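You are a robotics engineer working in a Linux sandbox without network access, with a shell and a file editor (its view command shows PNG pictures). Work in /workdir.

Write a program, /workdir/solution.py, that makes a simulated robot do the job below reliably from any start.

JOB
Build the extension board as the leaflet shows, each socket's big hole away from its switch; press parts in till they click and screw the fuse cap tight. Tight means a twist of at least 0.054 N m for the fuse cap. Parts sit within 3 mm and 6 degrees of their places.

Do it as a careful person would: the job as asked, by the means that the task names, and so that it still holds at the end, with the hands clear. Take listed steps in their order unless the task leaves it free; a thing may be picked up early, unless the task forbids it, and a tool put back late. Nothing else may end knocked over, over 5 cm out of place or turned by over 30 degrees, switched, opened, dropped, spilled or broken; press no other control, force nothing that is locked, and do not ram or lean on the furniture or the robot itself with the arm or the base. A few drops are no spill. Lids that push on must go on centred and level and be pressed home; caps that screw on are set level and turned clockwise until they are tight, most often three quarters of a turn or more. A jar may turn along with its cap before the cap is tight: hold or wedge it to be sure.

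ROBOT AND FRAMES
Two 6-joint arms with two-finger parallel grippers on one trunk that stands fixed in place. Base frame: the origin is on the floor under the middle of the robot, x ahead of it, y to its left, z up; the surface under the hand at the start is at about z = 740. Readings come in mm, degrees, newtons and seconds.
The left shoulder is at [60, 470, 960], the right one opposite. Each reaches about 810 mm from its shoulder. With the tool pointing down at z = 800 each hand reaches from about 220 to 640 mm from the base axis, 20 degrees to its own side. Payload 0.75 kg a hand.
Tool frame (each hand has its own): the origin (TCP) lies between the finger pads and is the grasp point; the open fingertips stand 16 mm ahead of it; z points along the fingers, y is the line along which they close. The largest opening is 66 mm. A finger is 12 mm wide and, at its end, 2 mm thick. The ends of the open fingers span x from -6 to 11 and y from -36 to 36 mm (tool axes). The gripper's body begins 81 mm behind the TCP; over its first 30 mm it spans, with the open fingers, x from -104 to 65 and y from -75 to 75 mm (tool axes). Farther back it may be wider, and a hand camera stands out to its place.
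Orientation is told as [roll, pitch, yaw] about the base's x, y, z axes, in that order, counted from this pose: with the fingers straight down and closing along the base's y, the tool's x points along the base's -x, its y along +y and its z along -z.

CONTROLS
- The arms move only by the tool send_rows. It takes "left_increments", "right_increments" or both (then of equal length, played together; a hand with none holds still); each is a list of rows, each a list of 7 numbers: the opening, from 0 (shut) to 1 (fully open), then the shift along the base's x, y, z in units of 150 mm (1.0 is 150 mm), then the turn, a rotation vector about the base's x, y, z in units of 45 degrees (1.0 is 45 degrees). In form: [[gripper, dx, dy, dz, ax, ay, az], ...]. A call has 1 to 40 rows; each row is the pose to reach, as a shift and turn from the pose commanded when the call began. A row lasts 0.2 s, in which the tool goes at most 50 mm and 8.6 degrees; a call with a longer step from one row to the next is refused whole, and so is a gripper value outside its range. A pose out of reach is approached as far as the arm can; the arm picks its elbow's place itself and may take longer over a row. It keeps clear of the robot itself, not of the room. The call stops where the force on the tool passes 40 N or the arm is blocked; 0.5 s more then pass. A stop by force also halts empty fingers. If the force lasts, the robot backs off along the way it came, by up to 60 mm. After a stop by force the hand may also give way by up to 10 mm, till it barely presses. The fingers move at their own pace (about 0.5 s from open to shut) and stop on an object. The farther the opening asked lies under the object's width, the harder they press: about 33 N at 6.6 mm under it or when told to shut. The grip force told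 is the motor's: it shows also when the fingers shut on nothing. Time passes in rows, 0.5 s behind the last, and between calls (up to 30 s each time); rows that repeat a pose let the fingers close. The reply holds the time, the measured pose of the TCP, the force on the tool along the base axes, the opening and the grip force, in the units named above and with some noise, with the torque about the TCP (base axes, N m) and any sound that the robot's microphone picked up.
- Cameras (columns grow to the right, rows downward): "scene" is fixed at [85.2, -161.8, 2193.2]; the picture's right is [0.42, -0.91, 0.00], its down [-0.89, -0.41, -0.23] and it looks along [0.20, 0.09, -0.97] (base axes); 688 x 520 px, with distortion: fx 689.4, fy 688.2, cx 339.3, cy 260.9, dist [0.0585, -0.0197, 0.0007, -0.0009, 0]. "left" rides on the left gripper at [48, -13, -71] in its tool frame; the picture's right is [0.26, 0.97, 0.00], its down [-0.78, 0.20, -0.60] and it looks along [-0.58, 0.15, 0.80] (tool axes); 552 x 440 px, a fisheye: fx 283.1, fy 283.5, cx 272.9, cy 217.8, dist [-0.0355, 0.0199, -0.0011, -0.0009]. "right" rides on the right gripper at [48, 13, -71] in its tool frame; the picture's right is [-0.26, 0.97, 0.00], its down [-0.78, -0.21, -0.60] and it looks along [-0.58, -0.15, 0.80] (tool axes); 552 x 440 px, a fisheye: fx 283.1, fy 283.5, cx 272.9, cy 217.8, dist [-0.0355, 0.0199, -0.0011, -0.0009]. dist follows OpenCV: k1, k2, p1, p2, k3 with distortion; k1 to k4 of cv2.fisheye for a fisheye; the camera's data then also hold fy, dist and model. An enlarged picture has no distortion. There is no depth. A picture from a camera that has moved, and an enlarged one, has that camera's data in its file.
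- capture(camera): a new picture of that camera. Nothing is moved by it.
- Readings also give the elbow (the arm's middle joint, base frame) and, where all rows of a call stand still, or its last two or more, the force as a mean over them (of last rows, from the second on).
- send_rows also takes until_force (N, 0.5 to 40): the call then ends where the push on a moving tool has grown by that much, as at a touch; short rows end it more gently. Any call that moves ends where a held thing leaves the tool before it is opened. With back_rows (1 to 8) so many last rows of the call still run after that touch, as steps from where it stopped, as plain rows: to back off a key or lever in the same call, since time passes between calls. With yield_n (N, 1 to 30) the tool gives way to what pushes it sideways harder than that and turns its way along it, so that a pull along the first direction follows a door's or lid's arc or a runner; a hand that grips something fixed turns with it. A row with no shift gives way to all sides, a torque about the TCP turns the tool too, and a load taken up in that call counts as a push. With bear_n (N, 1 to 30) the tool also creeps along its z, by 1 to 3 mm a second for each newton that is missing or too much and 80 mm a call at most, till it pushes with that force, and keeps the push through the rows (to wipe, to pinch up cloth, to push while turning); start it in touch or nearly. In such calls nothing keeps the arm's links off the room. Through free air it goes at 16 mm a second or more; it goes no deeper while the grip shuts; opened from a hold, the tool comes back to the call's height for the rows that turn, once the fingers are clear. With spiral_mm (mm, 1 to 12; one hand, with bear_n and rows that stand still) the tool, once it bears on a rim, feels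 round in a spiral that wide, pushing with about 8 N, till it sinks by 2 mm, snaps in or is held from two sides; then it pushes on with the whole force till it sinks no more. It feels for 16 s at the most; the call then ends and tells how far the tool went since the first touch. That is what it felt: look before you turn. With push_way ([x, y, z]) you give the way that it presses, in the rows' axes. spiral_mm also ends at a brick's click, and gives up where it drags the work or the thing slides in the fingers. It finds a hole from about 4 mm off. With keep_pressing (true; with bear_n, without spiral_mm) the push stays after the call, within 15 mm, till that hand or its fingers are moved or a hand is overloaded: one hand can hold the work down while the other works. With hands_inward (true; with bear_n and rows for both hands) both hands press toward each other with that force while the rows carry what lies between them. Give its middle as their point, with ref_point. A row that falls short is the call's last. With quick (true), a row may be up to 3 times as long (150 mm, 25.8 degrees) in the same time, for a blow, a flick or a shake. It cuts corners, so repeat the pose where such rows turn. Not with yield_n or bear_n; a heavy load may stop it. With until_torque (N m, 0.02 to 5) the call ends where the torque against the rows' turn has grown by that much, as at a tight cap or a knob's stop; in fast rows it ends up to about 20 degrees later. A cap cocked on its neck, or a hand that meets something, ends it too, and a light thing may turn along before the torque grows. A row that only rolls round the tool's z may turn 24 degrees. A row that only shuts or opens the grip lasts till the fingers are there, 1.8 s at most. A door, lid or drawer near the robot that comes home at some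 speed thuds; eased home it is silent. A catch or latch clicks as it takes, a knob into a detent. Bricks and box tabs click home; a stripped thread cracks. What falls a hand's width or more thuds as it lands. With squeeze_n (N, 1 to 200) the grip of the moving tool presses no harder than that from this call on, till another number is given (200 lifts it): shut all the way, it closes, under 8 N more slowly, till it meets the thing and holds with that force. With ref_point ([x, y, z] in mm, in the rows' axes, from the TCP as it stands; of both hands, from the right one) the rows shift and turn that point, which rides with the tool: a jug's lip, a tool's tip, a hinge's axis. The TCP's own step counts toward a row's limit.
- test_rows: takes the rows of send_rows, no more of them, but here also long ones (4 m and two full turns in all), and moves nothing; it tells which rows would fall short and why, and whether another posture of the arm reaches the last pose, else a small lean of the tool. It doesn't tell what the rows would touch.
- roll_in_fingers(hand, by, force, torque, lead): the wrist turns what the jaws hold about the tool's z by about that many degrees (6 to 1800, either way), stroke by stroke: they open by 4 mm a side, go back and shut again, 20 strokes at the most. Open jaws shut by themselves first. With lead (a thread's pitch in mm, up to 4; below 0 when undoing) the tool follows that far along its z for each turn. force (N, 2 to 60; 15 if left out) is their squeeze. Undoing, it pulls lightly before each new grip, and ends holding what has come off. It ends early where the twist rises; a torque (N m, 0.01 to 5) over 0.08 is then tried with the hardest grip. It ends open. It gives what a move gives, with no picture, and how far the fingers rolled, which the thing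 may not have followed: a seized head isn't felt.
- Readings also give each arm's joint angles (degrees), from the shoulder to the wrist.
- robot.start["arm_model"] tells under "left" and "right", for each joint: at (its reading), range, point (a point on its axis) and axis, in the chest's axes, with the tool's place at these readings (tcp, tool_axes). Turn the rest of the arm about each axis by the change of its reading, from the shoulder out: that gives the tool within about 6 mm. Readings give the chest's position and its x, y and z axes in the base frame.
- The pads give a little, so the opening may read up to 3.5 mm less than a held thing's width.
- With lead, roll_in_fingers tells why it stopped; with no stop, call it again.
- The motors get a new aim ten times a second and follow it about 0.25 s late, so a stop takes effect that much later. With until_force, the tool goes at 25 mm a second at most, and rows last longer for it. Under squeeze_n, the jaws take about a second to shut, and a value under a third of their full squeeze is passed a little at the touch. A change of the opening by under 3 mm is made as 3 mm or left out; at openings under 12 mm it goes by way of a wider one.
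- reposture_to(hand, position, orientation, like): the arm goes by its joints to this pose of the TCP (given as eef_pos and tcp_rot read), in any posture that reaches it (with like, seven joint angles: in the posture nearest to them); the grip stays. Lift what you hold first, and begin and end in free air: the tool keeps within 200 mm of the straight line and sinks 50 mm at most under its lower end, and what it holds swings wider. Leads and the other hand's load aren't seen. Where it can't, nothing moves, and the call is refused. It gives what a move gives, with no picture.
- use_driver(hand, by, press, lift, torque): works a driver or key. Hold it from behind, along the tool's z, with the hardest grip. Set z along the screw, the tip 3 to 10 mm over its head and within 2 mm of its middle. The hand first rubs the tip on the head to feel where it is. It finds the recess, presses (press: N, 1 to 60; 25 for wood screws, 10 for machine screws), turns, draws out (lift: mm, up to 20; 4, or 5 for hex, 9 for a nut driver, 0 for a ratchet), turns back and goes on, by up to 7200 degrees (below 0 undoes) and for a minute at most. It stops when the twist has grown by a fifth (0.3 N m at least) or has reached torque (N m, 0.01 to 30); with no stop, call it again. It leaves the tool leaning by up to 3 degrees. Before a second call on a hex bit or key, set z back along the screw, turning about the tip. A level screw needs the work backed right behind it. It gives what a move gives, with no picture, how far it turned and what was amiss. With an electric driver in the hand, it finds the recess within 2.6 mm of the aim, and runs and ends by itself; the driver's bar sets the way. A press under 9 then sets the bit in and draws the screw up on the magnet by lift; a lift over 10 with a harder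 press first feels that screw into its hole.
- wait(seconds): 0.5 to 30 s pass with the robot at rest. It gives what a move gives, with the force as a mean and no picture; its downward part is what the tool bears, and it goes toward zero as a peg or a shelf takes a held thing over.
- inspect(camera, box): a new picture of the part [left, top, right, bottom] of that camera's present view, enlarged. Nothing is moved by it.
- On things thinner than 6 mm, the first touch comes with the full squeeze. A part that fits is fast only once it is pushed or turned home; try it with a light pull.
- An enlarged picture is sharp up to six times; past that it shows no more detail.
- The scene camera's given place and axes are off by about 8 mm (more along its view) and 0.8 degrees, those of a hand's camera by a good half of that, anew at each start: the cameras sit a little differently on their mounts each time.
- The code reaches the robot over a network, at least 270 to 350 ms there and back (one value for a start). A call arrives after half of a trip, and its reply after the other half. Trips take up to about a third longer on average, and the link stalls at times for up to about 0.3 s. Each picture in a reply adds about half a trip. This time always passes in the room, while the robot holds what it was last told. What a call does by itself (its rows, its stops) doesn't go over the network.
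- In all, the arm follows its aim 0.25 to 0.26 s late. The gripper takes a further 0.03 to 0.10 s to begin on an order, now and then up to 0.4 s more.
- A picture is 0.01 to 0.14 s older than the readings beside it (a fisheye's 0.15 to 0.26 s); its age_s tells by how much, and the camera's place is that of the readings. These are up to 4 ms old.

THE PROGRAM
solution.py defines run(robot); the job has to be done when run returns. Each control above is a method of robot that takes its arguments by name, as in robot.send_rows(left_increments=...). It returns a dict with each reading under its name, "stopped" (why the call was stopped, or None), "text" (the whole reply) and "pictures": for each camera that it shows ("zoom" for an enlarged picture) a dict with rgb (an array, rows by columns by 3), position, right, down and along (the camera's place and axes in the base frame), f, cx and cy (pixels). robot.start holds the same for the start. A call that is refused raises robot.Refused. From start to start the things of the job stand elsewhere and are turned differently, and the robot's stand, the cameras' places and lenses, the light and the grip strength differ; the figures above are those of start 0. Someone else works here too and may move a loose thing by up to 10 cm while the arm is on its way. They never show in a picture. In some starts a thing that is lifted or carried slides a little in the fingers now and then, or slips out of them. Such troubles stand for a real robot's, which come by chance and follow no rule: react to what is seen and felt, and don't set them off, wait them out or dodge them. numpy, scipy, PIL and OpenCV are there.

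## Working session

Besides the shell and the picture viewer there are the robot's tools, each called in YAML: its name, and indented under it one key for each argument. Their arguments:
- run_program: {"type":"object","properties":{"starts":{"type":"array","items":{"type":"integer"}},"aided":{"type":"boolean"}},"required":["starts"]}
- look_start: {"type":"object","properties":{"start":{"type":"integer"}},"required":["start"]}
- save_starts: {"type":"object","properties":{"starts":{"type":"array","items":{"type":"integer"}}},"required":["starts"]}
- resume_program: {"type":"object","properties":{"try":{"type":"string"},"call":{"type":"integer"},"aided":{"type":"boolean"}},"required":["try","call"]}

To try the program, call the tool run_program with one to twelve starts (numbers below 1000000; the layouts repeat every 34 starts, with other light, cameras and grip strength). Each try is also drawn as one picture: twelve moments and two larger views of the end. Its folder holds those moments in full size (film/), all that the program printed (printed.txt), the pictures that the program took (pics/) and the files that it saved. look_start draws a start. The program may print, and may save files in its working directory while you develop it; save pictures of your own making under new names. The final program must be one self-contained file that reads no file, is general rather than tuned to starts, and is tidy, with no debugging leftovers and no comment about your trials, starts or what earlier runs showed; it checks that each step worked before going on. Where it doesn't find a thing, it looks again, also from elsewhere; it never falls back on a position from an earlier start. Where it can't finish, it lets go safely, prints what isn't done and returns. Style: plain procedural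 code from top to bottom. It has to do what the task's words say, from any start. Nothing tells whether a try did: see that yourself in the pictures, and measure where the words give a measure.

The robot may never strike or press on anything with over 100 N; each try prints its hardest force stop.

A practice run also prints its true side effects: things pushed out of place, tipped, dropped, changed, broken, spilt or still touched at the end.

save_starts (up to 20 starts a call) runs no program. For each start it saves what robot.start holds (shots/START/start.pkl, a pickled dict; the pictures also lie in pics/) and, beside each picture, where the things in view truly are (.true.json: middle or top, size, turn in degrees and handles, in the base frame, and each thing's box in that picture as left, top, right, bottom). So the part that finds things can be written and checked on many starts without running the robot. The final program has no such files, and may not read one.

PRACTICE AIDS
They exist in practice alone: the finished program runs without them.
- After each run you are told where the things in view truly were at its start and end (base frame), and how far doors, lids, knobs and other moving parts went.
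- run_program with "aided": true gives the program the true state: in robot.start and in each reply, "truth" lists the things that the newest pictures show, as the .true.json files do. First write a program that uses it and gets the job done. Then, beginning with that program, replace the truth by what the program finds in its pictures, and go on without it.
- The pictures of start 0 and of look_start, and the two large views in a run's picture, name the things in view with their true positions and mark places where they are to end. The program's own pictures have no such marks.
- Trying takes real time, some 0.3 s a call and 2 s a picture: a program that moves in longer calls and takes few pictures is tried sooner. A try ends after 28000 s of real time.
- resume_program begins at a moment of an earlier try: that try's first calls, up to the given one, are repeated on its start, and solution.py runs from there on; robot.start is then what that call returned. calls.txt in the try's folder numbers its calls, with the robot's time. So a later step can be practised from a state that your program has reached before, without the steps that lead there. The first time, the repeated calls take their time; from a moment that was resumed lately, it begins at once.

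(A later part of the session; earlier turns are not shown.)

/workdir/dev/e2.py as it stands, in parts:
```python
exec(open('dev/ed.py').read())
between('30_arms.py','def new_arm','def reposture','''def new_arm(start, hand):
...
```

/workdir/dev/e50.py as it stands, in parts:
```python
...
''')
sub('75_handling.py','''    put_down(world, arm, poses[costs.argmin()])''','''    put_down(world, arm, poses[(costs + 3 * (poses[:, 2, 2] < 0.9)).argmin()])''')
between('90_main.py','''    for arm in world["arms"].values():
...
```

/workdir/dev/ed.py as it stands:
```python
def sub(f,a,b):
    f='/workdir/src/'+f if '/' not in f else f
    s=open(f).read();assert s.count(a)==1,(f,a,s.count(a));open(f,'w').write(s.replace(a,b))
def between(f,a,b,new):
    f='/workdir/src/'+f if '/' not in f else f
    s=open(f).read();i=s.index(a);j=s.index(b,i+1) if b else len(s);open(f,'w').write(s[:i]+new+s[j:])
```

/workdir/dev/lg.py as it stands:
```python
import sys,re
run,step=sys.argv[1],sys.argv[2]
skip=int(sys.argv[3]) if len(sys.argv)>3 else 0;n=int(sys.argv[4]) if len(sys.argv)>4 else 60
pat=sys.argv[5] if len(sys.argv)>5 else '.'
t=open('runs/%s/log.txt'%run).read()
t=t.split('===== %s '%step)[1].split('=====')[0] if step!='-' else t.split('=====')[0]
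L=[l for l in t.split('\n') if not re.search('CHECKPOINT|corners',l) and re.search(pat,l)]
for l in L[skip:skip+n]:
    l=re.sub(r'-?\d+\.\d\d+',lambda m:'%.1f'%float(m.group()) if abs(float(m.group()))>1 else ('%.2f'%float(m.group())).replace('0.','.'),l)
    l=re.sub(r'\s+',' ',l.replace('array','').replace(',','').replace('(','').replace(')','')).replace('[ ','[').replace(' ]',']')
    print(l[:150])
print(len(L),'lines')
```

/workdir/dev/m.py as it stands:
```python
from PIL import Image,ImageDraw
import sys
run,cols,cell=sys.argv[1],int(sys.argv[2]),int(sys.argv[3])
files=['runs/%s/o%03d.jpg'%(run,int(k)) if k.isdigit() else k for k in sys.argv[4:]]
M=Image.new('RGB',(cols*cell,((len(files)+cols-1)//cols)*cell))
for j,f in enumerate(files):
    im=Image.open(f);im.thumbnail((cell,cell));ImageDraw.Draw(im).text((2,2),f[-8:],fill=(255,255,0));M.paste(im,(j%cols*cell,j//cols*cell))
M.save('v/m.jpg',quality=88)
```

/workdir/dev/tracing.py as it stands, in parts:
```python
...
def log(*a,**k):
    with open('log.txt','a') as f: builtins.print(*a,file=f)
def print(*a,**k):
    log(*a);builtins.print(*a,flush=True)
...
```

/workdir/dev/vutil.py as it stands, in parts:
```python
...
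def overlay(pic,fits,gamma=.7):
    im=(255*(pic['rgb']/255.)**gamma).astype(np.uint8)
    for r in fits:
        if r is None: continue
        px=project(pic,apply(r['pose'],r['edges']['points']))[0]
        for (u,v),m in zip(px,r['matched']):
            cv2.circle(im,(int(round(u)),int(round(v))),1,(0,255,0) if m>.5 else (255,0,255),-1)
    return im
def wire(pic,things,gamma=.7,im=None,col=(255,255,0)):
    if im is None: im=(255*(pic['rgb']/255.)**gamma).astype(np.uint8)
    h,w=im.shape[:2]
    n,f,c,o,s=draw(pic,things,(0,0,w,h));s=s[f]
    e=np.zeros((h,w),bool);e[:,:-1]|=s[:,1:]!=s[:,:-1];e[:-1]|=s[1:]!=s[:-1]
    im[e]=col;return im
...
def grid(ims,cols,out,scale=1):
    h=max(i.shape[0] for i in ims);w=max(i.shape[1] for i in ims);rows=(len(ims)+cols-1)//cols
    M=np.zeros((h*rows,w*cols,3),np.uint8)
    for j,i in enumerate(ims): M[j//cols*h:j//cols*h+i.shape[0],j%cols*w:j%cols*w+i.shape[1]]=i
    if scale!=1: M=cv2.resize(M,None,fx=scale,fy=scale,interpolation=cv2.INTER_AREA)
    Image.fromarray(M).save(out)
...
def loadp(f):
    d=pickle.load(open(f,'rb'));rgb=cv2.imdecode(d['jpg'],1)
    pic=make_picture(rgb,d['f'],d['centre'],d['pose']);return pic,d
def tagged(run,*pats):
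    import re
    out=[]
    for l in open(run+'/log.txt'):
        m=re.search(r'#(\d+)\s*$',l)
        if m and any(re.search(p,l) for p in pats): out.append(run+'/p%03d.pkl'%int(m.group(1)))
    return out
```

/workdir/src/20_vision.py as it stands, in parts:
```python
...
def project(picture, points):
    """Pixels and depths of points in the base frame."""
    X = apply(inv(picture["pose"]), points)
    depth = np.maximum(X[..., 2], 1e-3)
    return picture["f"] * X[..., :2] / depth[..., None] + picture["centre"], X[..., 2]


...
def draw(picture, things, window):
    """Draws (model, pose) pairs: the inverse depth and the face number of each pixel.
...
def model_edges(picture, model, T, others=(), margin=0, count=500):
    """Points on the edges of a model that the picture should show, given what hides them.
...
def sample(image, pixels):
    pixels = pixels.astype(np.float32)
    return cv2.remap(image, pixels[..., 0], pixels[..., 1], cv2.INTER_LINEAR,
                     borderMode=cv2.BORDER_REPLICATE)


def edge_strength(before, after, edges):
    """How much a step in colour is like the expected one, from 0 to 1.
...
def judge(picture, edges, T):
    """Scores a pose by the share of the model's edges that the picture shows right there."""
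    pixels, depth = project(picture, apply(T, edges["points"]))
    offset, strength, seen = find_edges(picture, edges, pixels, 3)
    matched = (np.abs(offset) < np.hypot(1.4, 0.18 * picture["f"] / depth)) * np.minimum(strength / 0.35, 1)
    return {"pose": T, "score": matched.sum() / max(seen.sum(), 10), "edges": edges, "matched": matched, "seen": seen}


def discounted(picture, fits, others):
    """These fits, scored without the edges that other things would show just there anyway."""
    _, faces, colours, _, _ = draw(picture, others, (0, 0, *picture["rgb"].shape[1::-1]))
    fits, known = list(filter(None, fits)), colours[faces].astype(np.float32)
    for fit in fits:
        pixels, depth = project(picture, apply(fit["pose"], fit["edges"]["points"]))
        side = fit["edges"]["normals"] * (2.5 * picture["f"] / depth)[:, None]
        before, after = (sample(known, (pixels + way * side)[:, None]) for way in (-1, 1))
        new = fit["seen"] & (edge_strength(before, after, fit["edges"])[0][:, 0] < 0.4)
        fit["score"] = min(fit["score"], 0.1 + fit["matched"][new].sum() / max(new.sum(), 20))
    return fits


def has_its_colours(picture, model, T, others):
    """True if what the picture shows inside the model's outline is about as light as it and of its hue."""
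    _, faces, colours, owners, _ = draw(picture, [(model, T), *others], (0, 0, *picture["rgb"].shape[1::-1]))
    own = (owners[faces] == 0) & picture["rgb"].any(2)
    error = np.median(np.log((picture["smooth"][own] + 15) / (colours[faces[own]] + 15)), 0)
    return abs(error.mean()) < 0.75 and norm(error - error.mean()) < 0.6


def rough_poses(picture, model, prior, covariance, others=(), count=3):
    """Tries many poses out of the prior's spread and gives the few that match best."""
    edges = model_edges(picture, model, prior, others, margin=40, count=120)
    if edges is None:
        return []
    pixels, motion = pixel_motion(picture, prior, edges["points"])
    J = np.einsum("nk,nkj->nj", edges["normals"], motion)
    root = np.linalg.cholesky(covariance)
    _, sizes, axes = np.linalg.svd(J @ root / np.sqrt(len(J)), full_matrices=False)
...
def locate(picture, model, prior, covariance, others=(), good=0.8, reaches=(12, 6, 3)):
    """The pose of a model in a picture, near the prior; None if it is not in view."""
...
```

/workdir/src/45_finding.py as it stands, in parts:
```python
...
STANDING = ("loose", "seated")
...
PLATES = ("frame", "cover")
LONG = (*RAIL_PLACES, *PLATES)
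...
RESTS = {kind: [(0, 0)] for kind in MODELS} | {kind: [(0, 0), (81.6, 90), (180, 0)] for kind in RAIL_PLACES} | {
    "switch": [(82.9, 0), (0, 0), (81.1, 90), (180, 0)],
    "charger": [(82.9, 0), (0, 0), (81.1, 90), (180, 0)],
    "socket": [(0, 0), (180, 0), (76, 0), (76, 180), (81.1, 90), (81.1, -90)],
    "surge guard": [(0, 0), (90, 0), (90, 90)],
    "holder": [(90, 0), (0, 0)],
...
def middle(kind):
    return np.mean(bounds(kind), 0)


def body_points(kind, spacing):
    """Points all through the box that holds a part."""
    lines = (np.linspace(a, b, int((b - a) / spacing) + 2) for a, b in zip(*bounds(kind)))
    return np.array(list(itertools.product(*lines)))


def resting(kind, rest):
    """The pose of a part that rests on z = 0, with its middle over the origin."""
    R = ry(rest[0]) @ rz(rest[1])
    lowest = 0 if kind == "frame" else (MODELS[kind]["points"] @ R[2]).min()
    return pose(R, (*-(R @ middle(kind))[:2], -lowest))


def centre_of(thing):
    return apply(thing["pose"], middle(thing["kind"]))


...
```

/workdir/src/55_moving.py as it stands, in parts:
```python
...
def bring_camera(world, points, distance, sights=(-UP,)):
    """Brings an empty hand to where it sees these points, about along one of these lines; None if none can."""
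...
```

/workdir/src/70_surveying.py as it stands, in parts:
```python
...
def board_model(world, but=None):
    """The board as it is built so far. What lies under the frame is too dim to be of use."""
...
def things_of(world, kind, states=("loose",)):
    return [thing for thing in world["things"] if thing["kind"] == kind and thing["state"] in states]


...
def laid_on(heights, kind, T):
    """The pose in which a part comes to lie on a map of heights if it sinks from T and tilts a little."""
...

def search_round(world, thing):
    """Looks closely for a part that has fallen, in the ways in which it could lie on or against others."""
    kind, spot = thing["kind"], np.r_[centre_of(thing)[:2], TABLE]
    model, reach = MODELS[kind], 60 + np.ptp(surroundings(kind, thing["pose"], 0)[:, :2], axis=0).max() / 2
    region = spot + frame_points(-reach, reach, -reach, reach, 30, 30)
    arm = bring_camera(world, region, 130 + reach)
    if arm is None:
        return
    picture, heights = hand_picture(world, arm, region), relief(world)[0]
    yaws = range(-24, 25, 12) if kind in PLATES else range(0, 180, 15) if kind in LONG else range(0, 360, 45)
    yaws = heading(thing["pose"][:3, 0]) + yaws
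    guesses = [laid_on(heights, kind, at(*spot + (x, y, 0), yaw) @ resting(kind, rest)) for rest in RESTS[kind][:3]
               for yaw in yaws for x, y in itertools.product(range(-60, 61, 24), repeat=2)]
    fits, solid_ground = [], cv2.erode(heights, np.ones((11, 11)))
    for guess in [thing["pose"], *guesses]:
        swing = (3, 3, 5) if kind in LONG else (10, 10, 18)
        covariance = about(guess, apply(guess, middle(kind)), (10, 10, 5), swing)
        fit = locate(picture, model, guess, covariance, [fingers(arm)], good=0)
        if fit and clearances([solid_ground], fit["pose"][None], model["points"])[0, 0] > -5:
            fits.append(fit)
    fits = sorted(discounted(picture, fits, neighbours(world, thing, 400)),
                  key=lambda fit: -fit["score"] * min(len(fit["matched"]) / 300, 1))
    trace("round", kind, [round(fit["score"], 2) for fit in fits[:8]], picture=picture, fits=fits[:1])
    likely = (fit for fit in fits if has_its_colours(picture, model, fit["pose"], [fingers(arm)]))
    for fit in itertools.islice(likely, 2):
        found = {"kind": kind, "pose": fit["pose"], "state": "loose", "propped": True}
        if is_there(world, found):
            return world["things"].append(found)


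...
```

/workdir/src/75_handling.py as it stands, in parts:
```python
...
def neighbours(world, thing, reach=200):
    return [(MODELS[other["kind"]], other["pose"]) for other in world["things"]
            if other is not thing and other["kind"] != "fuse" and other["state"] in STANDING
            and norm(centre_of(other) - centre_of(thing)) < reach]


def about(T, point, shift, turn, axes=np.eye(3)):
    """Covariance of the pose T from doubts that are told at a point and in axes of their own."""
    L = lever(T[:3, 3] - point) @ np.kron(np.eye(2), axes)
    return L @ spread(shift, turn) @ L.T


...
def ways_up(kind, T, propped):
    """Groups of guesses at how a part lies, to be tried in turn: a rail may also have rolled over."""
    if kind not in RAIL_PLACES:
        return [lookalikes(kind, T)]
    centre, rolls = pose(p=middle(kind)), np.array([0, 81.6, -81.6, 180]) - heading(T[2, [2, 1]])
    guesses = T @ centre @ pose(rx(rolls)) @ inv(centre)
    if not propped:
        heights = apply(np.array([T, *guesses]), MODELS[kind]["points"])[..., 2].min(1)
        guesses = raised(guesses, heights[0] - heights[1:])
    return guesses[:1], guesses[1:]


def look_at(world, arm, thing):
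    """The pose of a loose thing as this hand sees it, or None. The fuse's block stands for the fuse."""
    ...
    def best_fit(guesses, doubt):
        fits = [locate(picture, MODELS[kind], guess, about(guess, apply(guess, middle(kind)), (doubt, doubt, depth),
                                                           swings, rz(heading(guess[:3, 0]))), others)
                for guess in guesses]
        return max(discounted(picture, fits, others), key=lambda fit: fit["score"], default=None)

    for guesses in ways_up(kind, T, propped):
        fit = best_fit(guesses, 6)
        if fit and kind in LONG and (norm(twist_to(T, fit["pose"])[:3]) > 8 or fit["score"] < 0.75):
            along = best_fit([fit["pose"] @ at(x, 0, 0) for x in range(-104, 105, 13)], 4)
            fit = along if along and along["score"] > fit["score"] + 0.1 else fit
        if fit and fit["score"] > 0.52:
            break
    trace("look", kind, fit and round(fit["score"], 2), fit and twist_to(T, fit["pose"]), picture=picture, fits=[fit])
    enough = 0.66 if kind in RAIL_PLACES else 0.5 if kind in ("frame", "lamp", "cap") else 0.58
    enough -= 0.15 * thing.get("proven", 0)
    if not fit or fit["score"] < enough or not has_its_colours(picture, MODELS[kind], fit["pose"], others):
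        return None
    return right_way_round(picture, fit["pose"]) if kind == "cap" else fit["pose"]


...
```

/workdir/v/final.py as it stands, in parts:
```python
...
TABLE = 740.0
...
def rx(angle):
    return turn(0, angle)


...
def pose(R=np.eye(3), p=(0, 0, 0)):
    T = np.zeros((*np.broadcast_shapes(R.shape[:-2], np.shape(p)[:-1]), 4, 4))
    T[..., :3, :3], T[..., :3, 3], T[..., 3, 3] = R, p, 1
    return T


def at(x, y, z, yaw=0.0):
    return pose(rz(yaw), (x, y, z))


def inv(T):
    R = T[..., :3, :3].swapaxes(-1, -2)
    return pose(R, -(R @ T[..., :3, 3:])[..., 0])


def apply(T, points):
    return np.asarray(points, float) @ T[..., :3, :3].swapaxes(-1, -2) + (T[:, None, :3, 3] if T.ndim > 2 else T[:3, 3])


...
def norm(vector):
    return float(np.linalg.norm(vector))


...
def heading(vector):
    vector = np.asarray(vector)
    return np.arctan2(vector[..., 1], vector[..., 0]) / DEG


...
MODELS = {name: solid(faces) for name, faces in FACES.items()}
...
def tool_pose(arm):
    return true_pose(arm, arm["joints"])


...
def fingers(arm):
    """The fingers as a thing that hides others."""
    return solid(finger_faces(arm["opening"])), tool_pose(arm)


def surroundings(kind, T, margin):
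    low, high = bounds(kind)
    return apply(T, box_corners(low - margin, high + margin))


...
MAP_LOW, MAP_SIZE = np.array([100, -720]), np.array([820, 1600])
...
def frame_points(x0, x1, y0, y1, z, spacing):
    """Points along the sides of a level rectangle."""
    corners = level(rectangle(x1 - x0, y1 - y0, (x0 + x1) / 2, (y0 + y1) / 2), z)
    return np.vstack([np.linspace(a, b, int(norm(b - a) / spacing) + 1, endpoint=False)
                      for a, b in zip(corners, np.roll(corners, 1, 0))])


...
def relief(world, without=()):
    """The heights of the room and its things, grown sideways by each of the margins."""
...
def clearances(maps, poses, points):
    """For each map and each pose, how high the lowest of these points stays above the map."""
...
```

View /workdir/v/m.jpg

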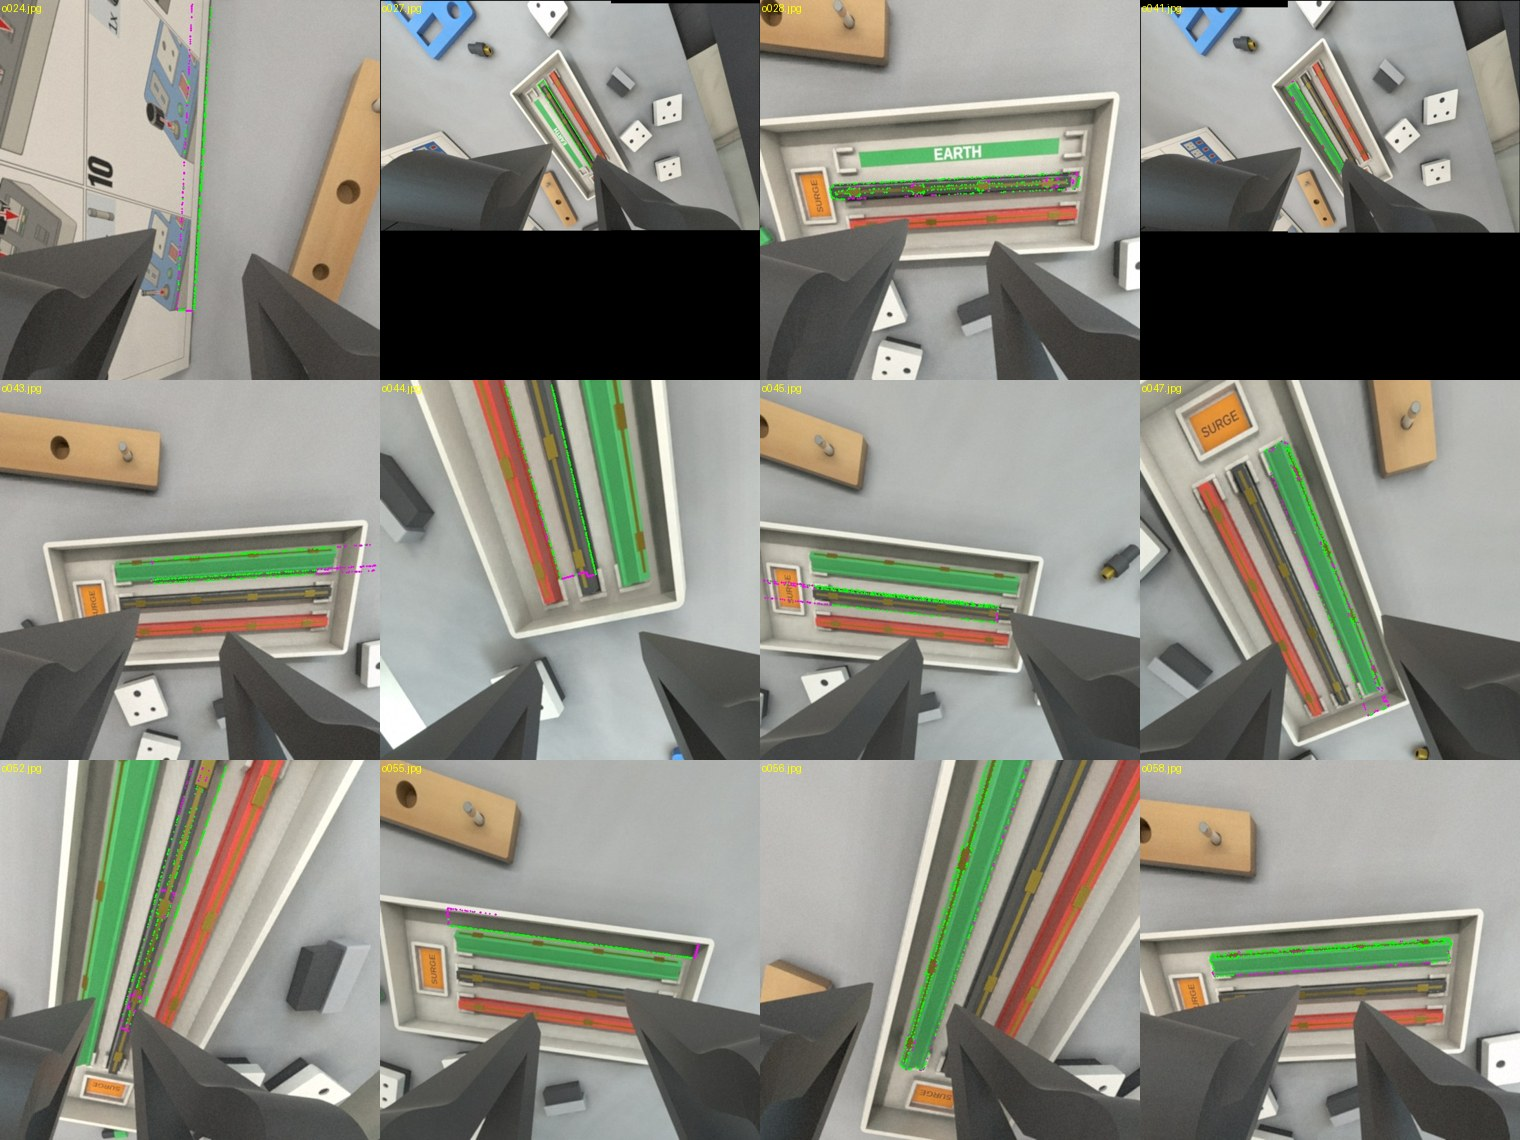

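```bash
cd /workdir && sed -n '/^COLOURS/,/^OPPONENT/p' src/10_shapes.py; cat > dev/t_share.py <<'EOF'
exec(open('/workdir/dev/vutil.py').read())
def share(picture,model,T,others):
    small={"f":picture["f"]/4,"centre":picture["centre"]/4,"pose":picture["pose"]}
    seen=picture["smooth"][::4,::4]
    _,faces,colours,owners,_=draw(small,[(model,T),*others],(0,0,*seen.shape[1::-1]))
    own=(owners[faces]==0)&seen.any(2)
    e=np.log((seen[own]+15)/(colours[faces[own]]+15))
    l=np.abs(e.mean(1));h=np.linalg.norm(e-e.mean(1,keepdims=True),axis=1)
    return [np.mean((l<a)&(h<b)) for a,b in ((.75,.6),(.75,.4),(.6,.45),(.9,.5))]
import collections
R=collections.defaultdict(list)
for run in sys.argv[1:]:
  for f in tagged('runs/'+run,r'\] look '):
    pic,d=loadp(f)
    if d['fits'][0] is None: continue
    T=d['fits'][0];kind=d['tag'][1]
    arm=min(d['arms'].values(),key=lambda a:norm(tool_pose(a)[:3,3]-pic['pose'][:3,3]))
    others=[fingers(arm)]+[(MODELS[t['kind']],t['pose']) for t in d['things'] if t['state'] in STANDING and t['kind']!='fuse' and not(t['kind']==kind and t['state']=='loose' and (kind not in('socket','switch') or norm(centre_of(t)-apply(T,middle(kind)))<25))]
    e=model_edges(pic,MODELS[kind],T,others)
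    if e is None: continue
    s=judge(pic,e,T)['score'];sh=share(pic,MODELS[kind],T,others)
    if len(sys.argv)<5: print(f[-7:-4],kind[:5],'%.2f'%s,np.array(sh).round(2))
    elif s>.6 and run!='065_start51' and run!='065_start48': R[kind].append(sh)
for k,v in R.items(): print(k,len(v),np.min(v,0),np.percentile(v,5,axis=0),np.median(v,0))
EOF
python3 dev/t_share.py $(ls runs | grep -E '^06[245]_') > v/a.txt & python3 dev/t_share.py 068_start47 | paste - - ; wait; cat v/a.txt
```

```text
COLOURS = {name: np.array(rgb, float) for name, rgb in {
    "table": (125, 125, 123), "shaded table": (103, 103, 102), "white": (210, 205, 195), "ivory": (185, 181, 168),
    "floor": (156, 152, 140), "shade": (68, 67, 63), "clip": (165, 160, 147), "grey": (135, 135, 135),
    "dark": (45, 46, 46), "black": (28, 28, 28), "steel": (170, 168, 165), "red": (175, 45, 36),
    "rocker": (155, 48, 42), "green": (52, 140, 65), "blue": (58, 110, 180), "orange": (195, 108, 38),
    "brass": (120, 92, 28), "wood": (146, 108, 66)}.items()}
OPPONENT = np.array([[0.58, 1.0, 0.6], [0.58, -1.0, 0.6], [0.58, 0.0, -1.2]], np.float32)
001 live  0.64 [0.89 0.82 0.78 0.92]	006 live  0.89 [0.78 0.61 0.61 0.71]
007 live  0.84 [0.89 0.76 0.74 0.83]	015 neutr 0.78 [0.95 0.89 0.82 0.93]
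020 neutr 0.55 [0.85 0.85 0.73 0.86]	022 neutr 0.60 [0.73 0.33 0.36 0.53]
024 neutr 0.80 [0.37 0.36 0.14 0.5 ]	026 neutr 0.63 [0.77 0.77 0.57 0.79]
028 neutr 0.77 [0.7  0.61 0.55 0.75]	029 neutr 0.64 [0.74 0.67 0.59 0.75]
037 earth 0.77 [0.78 0.64 0.55 0.79]	042 earth 0.58 [0.2  0.04 0.1  0.13]
043 earth 0.73 [0.79 0.65 0.67 0.69]	044 earth 0.88 [0.2  0.   0.02 0.08]
045 earth 0.77 [0.14 0.   0.   0.  ]	047 earth 0.41 [0.9  0.73 0.75 0.78]
048 earth 0.70 [0.97 0.93 0.94 0.95]	049 earth 0.52 [0.87 0.82 0.83 0.85]
050 earth 0.67 [0.8  0.69 0.7  0.74]	051 earth 0.25 [0.58 0.43 0.45 0.49]
052 earth 0.69 [0.31 0.17 0.19 0.21]	053 earth 0.45 [0.26 0.09 0.1  0.13]
055 earth 0.78 [0.66 0.   0.   0.01]	056 earth 0.87 [0.95 0.86 0.89 0.91]
057 earth 0.34 [0.96 0.95 0.95 0.96]	058 earth 0.40 [0.89 0.73 0.76 0.79]
059 earth 0.54 [0.95 0.89 0.9  0.93]	063 earth 0.82 [0.85 0.72 0.74 0.79]
071 earth 0.85 [0.7  0.51 0.54 0.72]	
live rail 35 [0.74 0.6  0.6  0.7 ] [0.79 0.63 0.63 0.72] [0.85 0.75 0.71 0.83]
neutral rail 39 [0.74 0.67 0.66 0.72] [0.84 0.71 0.7  0.82] [0.9  0.82 0.78 0.9 ]
earth rail 28 [0.75 0.54 0.53 0.68] [0.77 0.59 0.55 0.73] [0.86 0.74 0.64 0.84]
surge guard 50 [0.87 0.75 0.76 0.8 ] [0.88 0.76 0.77 0.82] [0.92 0.85 0.86 0.89]
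frame 84 [0.97 0.97 0.96 0.98] [0.98 0.98 0.97 0.99] [0.99 0.99 0.98 1.  ]
charger 54 [0.8  0.79 0.67 0.91] [0.91 0.89 0.79 0.92] [0.94 0.93 0.9  0.97]
socket 120 [0.92 0.92 0.86 0.96] [0.95 0.95 0.92 0.97] [0.97 0.97 0.96 0.98]
switch 210 [0.88 0.7  0.76 0.9 ] [0.92 0.89 0.86 0.94] [0.96 0.94 0.93 0.96]
holder 82 [0.79 0.72 0.52 0.84] [0.81 0.74 0.61 0.86] [0.92 0.89 0.86 0.93]
lamp 60 [0.7  0.68 0.63 0.91] [0.87 0.82 0.69 0.94] [0.96 0.91 0.9  0.97]
cover 55 [0.95 0.89 0.89 0.93] [0.96 0.91 0.9  0.94] [0.98 0.93 0.93 0.96]
block 28 [0.95 0.94 0.93 0.96] [0.95 0.95 0.94 0.98] [0.99 0.98 0.96 0.99]
cap 51 [0.85 0.85 0.71 0.94] [0.92 0.92 0.77 0.96] [0.96 0.96 0.92 0.98]
fuse 6 [0.98 0.98 0.82 0.98] [0.98 0.98 0.82 0.99] [1.   1.   0.85 1.  ]
```

```bash
cd /workdir && python3 - <<'EOF'
exec(open('dev/ed.py').read())
between('20_vision.py','def discounted(','def rough_poses(','''def colour_share(picture, model, T, others):
    """The share of the model's outline that the picture fills with about its lightness and its hue."""
    seen = picture["smooth"][::4, ::4]
    small = {"f": picture["f"] / 4, "centre": picture["centre"] / 4, "pose": picture["pose"]}
    _, faces, colours, owners, _ = draw(small, [(model, T), *others], (0, 0, *seen.shape[1::-1]))
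    own = (owners[faces] == 0) & seen.any(2)
    error = np.log((seen[own] + 15) / (colours[faces[own]] + 15))
    light = error.mean(1, keepdims=True)
    return np.sum((np.abs(light[:, 0]) < 0.8) & (np.linalg.norm(error - light, axis=1) < 0.5)) / max(own.sum(), 1)


def sifted(picture, model, fits, others):
    """The fits that have the model's colours, the best first. Edges that other things show anyway don't count."""
    _, faces, colours, _, _ = draw(picture, others, (0, 0, *picture["rgb"].shape[1::-1]))
    known, kept = colours[faces].astype(np.float32), []
    for fit in filter(None, fits):
        pixels, depth = project(picture, apply(fit["pose"], fit["edges"]["points"]))
        side = fit["edges"]["normals"] * (2.5 * picture["f"] / depth)[:, None]
        before, after = (sample(known, (pixels + way * side)[:, None]) for way in (-1, 1))
        new = fit["seen"] & (edge_strength(before, after, fit["edges"])[0][:, 0] < 0.4)
        score = min(fit["score"], 0.1 + fit["matched"][new].sum() / max(new.sum(), 20))
        share = colour_share(picture, model, fit["pose"], others)
        kept += [{**fit, "score": score, "merit": score * share}] if share > 0.5 else []
    return sorted(kept, key=lambda fit: -fit["merit"])


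''')
sub('75_handling.py','''        return max(discounted(picture, fits, others), key=lambda fit: fit["score"], default=None)
''','''        return next(iter(sifted(picture, MODELS[kind], fits, others)), None)
''')
sub('75_handling.py','''along["score"] > fit["score"] + 0.1''','''along["merit"] > fit["merit"] + 0.08''')
sub('75_handling.py',''' or not has_its_colours(picture, MODELS[kind], fit["pose"], others):''',':')
between('75_handling.py','''    centre, rolls = pose(p=middle(kind))''','''    if not propped:
        heights''','''    centre, rolls = pose(p=middle(kind)), np.arange(0, 360, 30) if propped else np.array([0, 81.6, -81.6, 180])
    guesses = T @ centre @ pose(rx(rolls - heading(T[2, [2, 1]]))) @ inv(centre)
''')
between('70_surveying.py','''    fits = sorted(discounted(''','''        found = {"kind": kind''','''    fits = sifted(picture, model, [fit for fit in fits if fit["score"] > 0.4], [fingers(arm), *neighbours(world, thing, 400)])
    fits.sort(key=lambda fit: -fit["merit"] * min(len(fit["matched"]) / 300, 1))
    trace("round", kind, [round(fit["score"], 2) for fit in fits[:8]], picture=picture, fits=fits[:1])
    for fit in fits[:2]:
''')
EOF
cat > dev/t_look.py <<'EOF'
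exec(open('/workdir/dev/vutil.py').read())
run=sys.argv[1];ims=[]
def trace(*a,picture=None,fits=()):
    global LASTFIT
    if a[0]=='look': LASTFIT=fits[0]
for k in sys.argv[2:]:
    pic,d=loadp('runs/%s/p%03d.pkl'%(run,int(k)));kind=d['tag'][1]
    arm=min(d['arms'].values(),key=lambda a:norm(tool_pose(a)[:3,3]-pic['pose'][:3,3]))
    hand_picture=lambda *a:pic
    own=[t for t in d['things'] if t['kind']==kind and t['state']=='loose']
    th=own[0] if own else {'kind':kind,'pose':d['fits'][0],'propped':True,'state':'loose'}
    w={'things':d['things']};t=time.time()
    S=look_at(w,arm,th);F=LASTFIT
    print(k,bool(own),S is not None,F and '%.2f %.2f roll %d'%(F['score'],F['merit'],heading(F['pose'][2,[2,1]])),F and apply(F['pose'],middle(kind)).round(),round(time.time()-t))
    im=overlay(pic,[F]);s=380/max(im.shape);ims.append(cv2.resize(im,None,fx=s,fy=s,interpolation=cv2.INTER_AREA))
grid(ims,4,'v/m%s.jpg'%run[:3])
EOF
python3 dev/t_look.py 068_start47 28 29 42 43 44 45 47 48 49 50 51 52 53 55 56 57 58 59 > v/a.txt & python3 dev/t_look.py 066_start48 4 5 6 7 9 10 11 12 13 15 17 19 20 24;  python3 dev/t_look.py 067_start48 3 4 5; wait; cat v/a.txt
```

```text
4 False True 0.85 0.72 roll -87 [412.  62. 784.] 14
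5 True True 0.82 0.73 roll -91 [409.  63. 777.] 15
6 True True 0.92 0.81 roll -93 [408.  64. 777.] 8
7 True True 0.83 0.76 roll -101 [408.  64. 779.] 14
9 False True 0.80 0.63 roll 154 [456. 104. 763.] 17
10 False True 0.68 0.56 roll -85 [445. 139. 768.] 15
11 True False None None 4
12 False True 0.82 0.61 roll 155 [456. 103. 763.] 9
13 True True 0.85 0.77 roll 155 [457. 105. 754.] 12
15 True True 0.72 0.61 roll 155 [458. 104. 755.] 11
17 True True 0.84 0.74 roll 154 [456. 109. 758.] 18
19 True True 0.78 0.64 roll 160 [458. 105. 755.] 17
20 True True 0.90 0.82 roll -177 [458. 106. 757.] 10
24 False True 0.87 0.77 roll 177 [457. 106. 755.] 6
3 False False 0.43 0.24 roll -104 [418.  75. 743.] 5
4 True False 0.56 0.44 roll 166 [413. 144. 739.] 7
5 True False 0.39 0.21 roll -105 [418.  71. 745.] 5
28 False True 0.85 0.60 roll 3 [421.  74. 759.] 0
29 True True 0.82 0.64 roll 0 [421.  71. 765.] 0
42 False False 0.59 0.42 roll -62 [444.  57. 778.] 9
43 False True 0.74 0.51 roll 107 [445.  30. 799.] 10
44 True False 0.56 0.40 roll 87 [451.  65. 787.] 12
45 False True 0.75 0.50 roll -98 [448.  86. 799.] 11
47 False False 0.61 0.45 roll -60 [447.  60. 776.] 8
48 True True 0.69 0.66 roll -168 [442.  59. 777.] 16
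49 True False 0.55 0.47 roll 178 [438.  62. 778.] 10
50 False False 0.63 0.55 roll -163 [449.  60. 774.] 9
51 True True 0.54 0.30 roll 23 [436.  82. 768.] 7
52 True True 0.96 0.77 roll -177 [444. -16. 823.] 8
53 True False None None 4
55 False False 0.60 0.43 roll -50 [445.  62. 765.] 6
56 True True 0.88 0.76 roll 58 [448.  62. 758.] 7
57 True True 0.78 0.75 roll 49 [450.  61. 757.] 11
58 False False 0.62 0.49 roll 58 [447.  62. 755.] 6
59 True True 0.57 0.54 roll 59 [448.  69. 749.] 7
```

```bash
cd /workdir && python3 - <<'EOF'
exec(open('dev/ed.py').read())
between('70_surveying.py','def search_round(','''    trace("round"''','''def borne(heights, kind, fits):
    """The fits in which a part neither sinks into this map of heights nor floats above it."""
    fits = list(filter(None, fits))
    poses = np.reshape([fit["pose"] for fit in fits], (-1, 4, 4))
    sunk = clearances([cv2.erode(heights, np.ones((11, 11)))], poses, MODELS[kind]["points"])[0] < -5
    floating = clearances([heights], poses, body_points(kind, 4))[0] > 8
    return list(itertools.compress(fits, ~sunk & ~floating))


def search_round(world, thing):
    """Looks closely for a part that has fallen, in the ways in which it could lie on or against others."""
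    kind, spot = thing["kind"], np.r_[centre_of(thing)[:2], TABLE]
    model, reach = MODELS[kind], 60 + np.ptp(surroundings(kind, thing["pose"], 0)[:, :2], axis=0).max() / 2
    region = spot + frame_points(-reach, reach, -reach, reach, 30, 30)
    arm = bring_camera(world, region, 130 + reach)
    if arm is None:
        return
    picture, heights = hand_picture(world, arm, region), relief(world)[0]
    others, swing = [fingers(arm), *neighbours(world, thing, 400)], (3, 3, 5) if kind in LONG else (10, 10, 18)

    def fitted(guess):
        covariance = about(guess, apply(guess, middle(kind)), (10, 10, 5), swing)
        return locate(picture, model, guess, covariance, [fingers(arm)], good=0)

    yaws = range(-24, 25, 12) if kind in PLATES else range(0, 180, 15) if kind in LONG else range(0, 360, 45)
    guesses = [at(*spot + (x, y, 0), heading(thing["pose"][:3, 0]) + yaw) @ resting(kind, rest)
               for rest in RESTS[kind][:3] for yaw in yaws for x, y in itertools.product(range(-60, 61, 24), repeat=2)]
    fits = [fitted(thing["pose"])] + [fitted(laid_on(heights, kind, guess)) for guess in guesses]
    fits = sifted(picture, model, [fit for fit in fits if fit and fit["score"] > 0.4], others)
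    fits += sifted(picture, model, [fitted(laid_on(heights, kind, fit["pose"])) for fit in fits[:30]], others)
    fits = sorted(borne(heights, kind, fits), key=lambda fit: -fit["merit"] * min(len(fit["matched"]) / 300, 1))
''')
sub('75_handling.py','''        return next(iter(sifted(picture, MODELS[kind], fits, others)), None)
''','''        fits = borne(relief(world, [thing])[0], kind, fits) if propped else fits
        return next(iter(sifted(picture, MODELS[kind], fits, others)), None)
''')
sub('dev/t_look.py',"w={'things':d['things']}","w={'things':d['things'],'room':np.full(MAP_SIZE,TABLE,np.float32)}")
EOF
cat > dev/t_round.py <<'EOF'
exec(open('/workdir/dev/vutil.py').read())
ims=[]
def trace(*a,picture=None,fits=()):
    global LASTFIT
    if a[0]=='round': LASTFIT=fits[0] if fits else None;print(a[2],end=' ')
is_there=lambda w,t:False
for a in sys.argv[2:]:
    run,k=a.split(':')
    pic,d=loadp('runs/%s/p%03d.pkl'%(run,int(k)));kind=d['tag'][1]
    arm=min(d['arms'].values(),key=lambda a:norm(tool_pose(a)[:3,3]-pic['pose'][:3,3]))
    hand_picture=lambda *a:pic;bring_camera=lambda *a:arm
    th=[t for t in d['things'] if t['kind']==kind and t['state'] in('dropped','gone')][-1]
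    w={'things':d['things'],'room':np.full(MAP_SIZE,TABLE,np.float32)};t=time.time()
    search_round(w,th);F=LASTFIT
    print(a,kind,F and '%.2f %.2f roll %d'%(F['score'],F['merit'],heading(F['pose'][2,[2,1]])),F and apply(F['pose'],middle(kind)).round(),round(time.time()-t),flush=True)
    im=overlay(pic,[F])
    if F:
        px=project(pic,surroundings(kind,F['pose'],40))[0];lo=np.maximum(px.min(0),0).astype(int);hi=px.max(0).astype(int);im=im[lo[1]:hi[1],lo[0]:hi[0]]
    s=380/max(im.shape);ims.append(cv2.resize(im,None,fx=s,fy=s,interpolation=cv2.INTER_AREA))
grid(ims,4,sys.argv[1])
EOF
grep -l "\] round" runs/06*/log.txt runs/05[5-9]*/log.txt | while read f; do echo -n "$f "; grep "\] round" $f | sed -E 's/.*round ([a-z ]*) \[.*#([0-9]+)/\1:\2/' | tr '\n' ' '; echo; done
(python3 dev/t_round.py v/m1.jpg 068_start47:41 065_start51:249 065_start49:201 > v/a.txt 2>&1 &  python3 dev/t_round.py v/m2.jpg 068_start47:46 066_start48:8 > v/b.txt 2>&1; wait) ; cat v/a.txt v/b.txt
```

```text
runs/061_start6/log.txt cover:3 
runs/062_start67/log.txt socket:108 
runs/064_start98/log.txt socket:165 
runs/065_start48/log.txt live rail:35 
runs/065_start49/log.txt cover:201 
runs/065_start51/log.txt cap:249 cap:264 
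runs/066_start48/log.txt live rail:3 live rail:8 live rail:21 live rail:25 
runs/067_start48/log.txt live rail:2 live rail:11 live rail:14 
runs/068_start47/log.txt neutral rail:27 earth rail:41 earth rail:46 earth rail:54 
[np.float64(0.89), np.float64(0.76), np.float64(0.77), np.float64(0.68), np.float64(0.6), np.float64(0.6), np.float64(0.61), np.float64(0.58)] 068_start47:41 earth rail 0.89 0.81 roll 98 [441. 112. 794.] 265
[np.float64(0.43), np.float64(0.43), np.float64(0.43), np.float64(0.43), np.float64(0.43), np.float64(0.43), np.float64(0.43), np.float64(0.43)] 065_start51:249 cap 0.43 0.34 roll -172 [431. 290. 753.] 153
[np.float64(0.92), np.float64(0.91), np.float64(0.9), np.float64(0.9), np.float64(0.9), np.float64(0.9), np.float64(0.9), np.float64(0.89)] 065_start49:201 cover 0.92 0.89 roll 0 [404.   6. 760.] 51
[np.float64(0.73), np.float64(0.68), np.float64(0.78), np.float64(0.64), np.float64(0.63), np.float64(0.73), np.float64(0.6), np.float64(0.64)] 068_start47:46 earth rail 0.73 0.66 roll 101 [446.  59. 765.] 254
[np.float64(0.85), np.float64(0.84), np.float64(0.86), np.float64(0.84), np.float64(0.74), np.float64(0.77), np.float64(0.75), np.float64(0.72)] 066_start48:8 live rail 0.85 0.70 roll -127 [456. 105. 760.] 259
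```

```bash
cd /workdir && python3 dev/lg.py 068_start47 2 0 200 | tail -32 | cut -c1-140; grep -n "seat earth" runs/06[245]_*/log.txt | sed -E 's/runs\/(.*)\/log.txt.*seat earth rail/\1/; s/array//g; s/ +/ /g' | cut -c1-140 | awk '{print}' | head -40; python3 dev/m.py 068_start47 3 500 69 70 71
```

```text
[412] at grasp [1.1 .62 .79 .04 -.14 .04] [0.8 -0.6 2.1] 
[413] shut 6.8 7.7 [1.1 .71 .69 .04 -.14 .04] [-0.1 -1. 3.5] 
[415] in hand earth rail [.71 .82 .76] [.56 -.39 -.43 .58 .41 -.15] #64
[415] aside [-120 -80 40] 2.5 
[418] in hand earth rail [.69 .75 .66] [.65 -0.3 -.78 .27 .39 -.11] #65
[418] board .68 [-0.5 -.53 .07 -.17 0.2 -.03] #66
[422] above [1 -1] [-4.9 -3.4 -3.4 23.1 2.1 0.1] 
[424] dipped [-5.6 -3.2 4.3 23.2 2.2 -.09] [-0.2 -0.7 1.9] 
[425] stage [.61 -1.8 5.7 22.9 2.5 -.16] [-5.6 8.4 3.4] 
[426] stage [3.2 -4.0 3.7 23.0 -.03 .04] [2.9 -4. -1.1] 
[427] stage [3.3 -1.1 5.1 23.1 .01 .09] [7.4 -6.6 -5.3] 
[428] stage [4.4 4.1 7.2 11.7 .13 -.51] [-4.9 6.3 1.2] 
[429] stage [4.7 3.8 6.9 -0.1 -.16 -.19] [-8.6 9.8 5.] 
[430] stage [4.6 3.5 6.6 -0.1 -.16 -.19] [5.3 -6.7 -3.8] 
[435] in hand earth rail [.64 .81 0.8] [.83 -.01 -1.1 -.75 .91 .04] #67
[435] board .77 [-3.7 -4.2 -.25 .02 -.04 -.35] #68
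[435] in? 1.6 [-.65 .85 .89 .89 .33 .19] 
[435] TRIES earth rail 1 
[437] press 12 [.02 0.4 .03 .54 -.67 -.26] [-3.7 1.4 13.5] 
[443] board .65 [.93 -.09 .41 .18 -.34 -.02] #69
[443] seat earth rail [.48 .66] [[.31 .13 1.3 -.24 -.03 -.02] [.18 1.8 3.5 12.0 1.5 1.3]] #70
Setback: the earth rail lies outside its place.
[454] look earth rail .88 [-1.4 -.08 -3.2 -.69 13.0 -1.5] #71
[457] board .85 [.11 .41 -.16 .05 .02 0.] #72
[460] press 12 [-.87 .68 .73 1.3 -1.4 -1.1] [-3.6 1.6 16.3] 
[461] press 20 [-.96 .71 .67 2.1 -2.3 -1.6] [3.9 -7.6 28.3] 
[462] press 27 [-1.1 .77 .58 3.0 -3.4 -2.4] [-1.9 -4.5 35.7] 
[463] ROBOT send_rows stopped in row 3 left hand: the force on the tool passed its limit at 45 N the readings are from after the stop; the c
[463] press 34 [0. 0. 0. 0. 0. 0.] [-0.9 0.6 0.5] 
[469] board .63 [-.11 -.32 .18 .02 -.02 .02] #73
[469] seat earth rail [.58 .52] [[.12 -.05 .53 .46 -.06 -.06] [-.45 -3.2 3.6 1.0 1.4 1.4]] #74
82 lines
062_start40 [0.56 0.6 ] [([-0.08, 0.09, 0.47, -0.21, 0.04, -0.04]), ([-0.36, 1.09, 1.2 , 0.93, -0.05, 0.1 ])] #78
062_start41 [0.51 0.65] [([ 0.04, 0.02, 0.72, 0.26, -0.17, -0.01]), ([ 0.14, 2.86, 1.75, 11.84, -0.05, 0.16])] #46
062_start41 [0.53 0.63] [([ 0.23, 0.1 , 0.86, -0.28, -0.05, -0.04]), ([ 0.44, 3.31, 1.57, 11.37, 0.2 , 0.24])] #49
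062_start50 [0.53 0.54] [([-0.22, 0.11, 1.13, 0.53, -0.01, -0.04]), ([ 0.22, -3.36, 3.04, -3.83, -1.24, -1.28])] #74
062_start57 [0.62 0.59] [([-0.08, -0.03, 0.52, -0.63, -0.07, -0.02]), ([-0.58, -3.12, 3.23, -1.43, 1.31, 1.41])] #48
062_start61 [0.59 0.6 ] [([ 0.33, -0.01, 0.77, -1.51, -0.21, -0.04]), ([-0.08, -3.6 , 3.75, -3.66, 1.48, 1.74])] #47
062_start63 [0.52 0.55] [([ 0.41, 0.15, 1.03, 0.25, -0.15, -0.06]), ([ 0.73, -1.81, 1.59, -3.69, -0.4 , -0.42])] #53
062_start64 [0.6 0.55] [([-0.18, -0.07, 0.11, -0.34, 0.01, -0. ]), ([-0.39, -0.94, 1.06, 0.14, 0.31, 0.3 ])] #70
062_start67 [0.56 0.52] [([-0.2 , 0.08, 0.83, 0.17, -0.14, 0.1 ]), ([-0.15, -2.58, 2.98, -1.44, -1.52, -1.59])] #53
064_start35 [0.52 0.56] [([-0.3 , 0.03, 0.75, 0.49, 0.12, -0.12]), ([-0.6 , 2.5 , 2.51, 3.31, 1.37, -1.45])] #47
064_start36 [0.57 0.7 ] [([ 0.2 , 0.04, 0.77, -1.01, 0.01, -0.1 ]), ([ 0.23, 3.25, 1.84, 11.83, -0.27, -0.16])] #49
064_start36 [0.53 0.55] [([ 0.29, 0.02, 0.55, 0.38, -0.2 , -0.15]), ([-0.34, -4.16, 3.73, -2.39, 1.45, 1.57])] #52
064_start37 [0.52 0.61] [([ 0.37, 0.09, 0.74, -0.53, -0.04, -0.13]), ([ 0.55, -2.02, 2.22, -2. , -0.99, -1.06])] #52
064_start38 [0.56 0.6 ] [([ 0.4 , 0.08, 0.79, -0.69, -0.01, -0.08]), ([ 0.56, -2.17, 1.85, -4.3 , 0.67, 0.64])] #48
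064_start39 [0.54 0.59] [([ 0.42, 0.1 , 0.87, -0.31, -0.13, -0.04]), ([ 0.41, -3.17, 3.17, -3.89, 1.53, 1.73])] #55
064_start42 [0.95 0.95] [([-0.15, 0.18, 0.51, -0.32, -0.16, -0.03]), ([-0.22, 0.21, 0.6 , 0.08, -0.32, -0.13])] #55
064_start97 [0.5 0.54] [([ 0.29, -0. , 0.74, -0.47, -0.1 , -0.01]), ([ 0.22, -2.85, 3.23, -2.5 , 1.19, 1.26])] #56
064_start98 [0.49 0.49] [([-0.27, -0. , 0.56, 0.34, 0.13, 0.06]), ([-0.61, -0.87, 1.63, 1.18, 0.4 , 0.3 ])] #61
065_start43 [0.77 0.78] [([-0.19, 0.13, 0.91, -0.94, 0.08, 0.01]), ([ 0.15, -5.44, 5.79, -4.48, -3.26, -3.26])] #52
065_start44 [0.5 0.57] [([ 0.52, -0.02, 0.61, -0.39, -0.14, -0.18]), ([ 0.26, -3.04, 3.13, -2.55, 1.21, 1.17])] #61
065_start45 [0.55 0.59] [([ 0.28, -0.02, 1.01, -1.22, 0.2 , 0. ]), ([-0.59, -4. , 4.29, -2.83, 1.37, 1.3 ])] #46
065_start46 [0.52 0.62] [([ 0.41, 0.11, 1.24, -0.16, 0. , -0.08]), ([ 0.73, -2.28, 2. , -4.75, -0.67, -0.92])] #47
065_start47 [0.5 0.64] [([-0.04, 0.11, 0.81, -0.17, 0.11, 0.01]), ([-0.82, 1.52, 3.6 , 12.93, 0.56, 0.47])] #72
065_start47 [0.55 0.68] [([-0.21, 0.03, 0.82, 0.44, 0.06, 0.05]), ([-0.46, 2.77, 1.79, 11.49, -0.02, -0.13])] #76
065_start47 [0.5 0.55] [([-0.18, 0.05, 0.66, -0.47, 0.07, 0.02]), ([-0.78, -3.14, 3.16, -2.59, 1.08, 1.19])] #79
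065_start49 [0.48 0.61] [([ 0.26, 0.03, 1.24, -0.17, 0.12, -0.07]), ([ 0.73, -2.94, 3.08, -3.54, -0.68, -0.88])] #48
065_start49 [0.55 0.58] [([-0.29, 0.06, 0.62, -1.19, -0.05, 0.08]), ([-1.17, -2.59, 2.92, -2.37, 0.74, 0.9 ])] #52
065_start51 [0.53 0.58] [([ 0.2 , 0.07, 0.98, 0.42, -0.24, -0.03]), ([ 0.3 , -1.41, 1.46, -2.37, -0.51, -0.21])] #51
065_start52 [0.67 0.6 ] [([-0.45, -0.22, 0.27, -0.38, 0.14, 0.13]), ([-0.56, -1.17, 1.11, -0.34, -0.15, -0.22])] #59
065_start53 [0.56 0.7 ] [([ 0.27, 0.03, 1.05, -0.84, -0.06, -0.04]), ([ 0.57, 3.77, 1.82, 12.49, 0.33, 0.24])] #51
065_start53 [0.61 0.69] [([ 0.31, -0.06, 0.2 , -0.22, 0.03, -0.1 ]), ([ 0.61, -1.6 , 1.21, -3.22, -0.29, -0.31])] #54
065_start54 [0.53 0.73] [([ 0.16, 0.1 , 0.81, 0.14, -0.1 , -0.02]), ([ 0.23, 3.35, 1.55, 11.6 , 0.09, 0.05])] #46
065_start54 [0.56 0.67] [([ 0.26, -0.01, 0.83, 0.4 , -0.1 , -0.1 ]), ([ 0.27, 2.92, 1.67, 12.13, -0.19, -0.09])] #49
065_start54 [0.48 0.68] [([-0.29, 0.04, 0.66, 0.12, 0.05, 0.07]), ([-0.56, 2.52, 2.02, 11.43, -0. , -0.08])] #52
065_start54 [0.59 0.63] [([-0.29, -0.09, 0.2 , -0.19, -0.04, 0.05]), ([-0.37, -1.44, 1.15, -1.63, -0.49, -0.49])] #55
065_start55 [0.58 0.53] [([-0.02, -0.04, 0.43, 0.8 , -0.13, -0.03]), ([ 0.67, 3.13, 3.06, 2.53, -1.27, 1.22])] #52
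```

View /workdir/v/m.jpg

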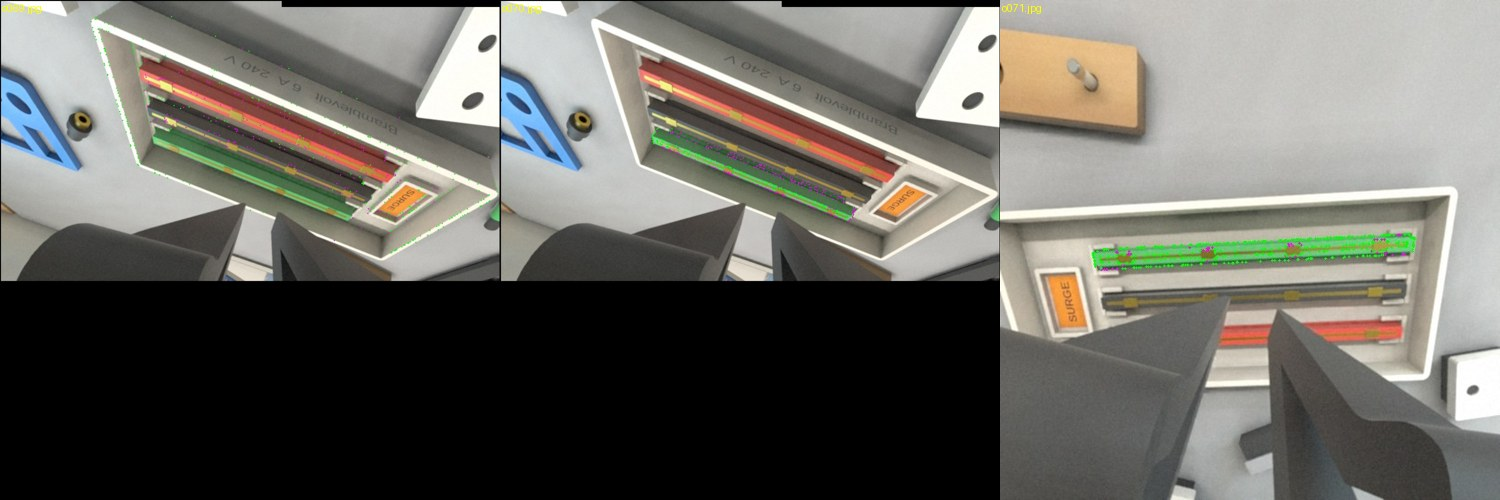

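```bash
cd /workdir && cat > dev/t_seat.py <<'EOF'
exec(open('/workdir/dev/vutil.py').read())
ims=[]
for run,k in (('068_start47',70),('065_start54',46)):
    pic,d=loadp('runs/%s/p%03d.pkl'%(run,k));kind=d['tag'][1]
    w={'things':d['things']};th=things_of(w,kind,('seated',))[0];b=things_of(w,'shell')[0]
    others=[(board_model(w,th),b['pose'])]
    T=d['fits'][0];fit=judge(pic,model_edges(pic,MODELS[kind],T,others),T)
    sight=inv(b['pose'])[:3,:3]@(T[:3,3]-pic['pose'][:3,3]);print(sight)
    c=project(pic,T[:3,3][None])[0][0].astype(int)
    for im in ((255*(pic['rgb']/255.)**.7).astype(np.uint8),overlay(pic,[fit]),wire(pic,[(MODELS[kind],T)]+others)):
        ims.append(cv2.resize(im[max(c[1]-90,0):c[1]+60,max(c[0]-80,0):c[0]+80],None,fx=3,fy=3,interpolation=cv2.INTER_CUBIC))
grid(ims,3,'v/m.jpg')
EOF
python3 dev/t_seat.py
```

```text
[  12.87  166.4  -172.57]
[   6.92  165.01 -176.83]
```

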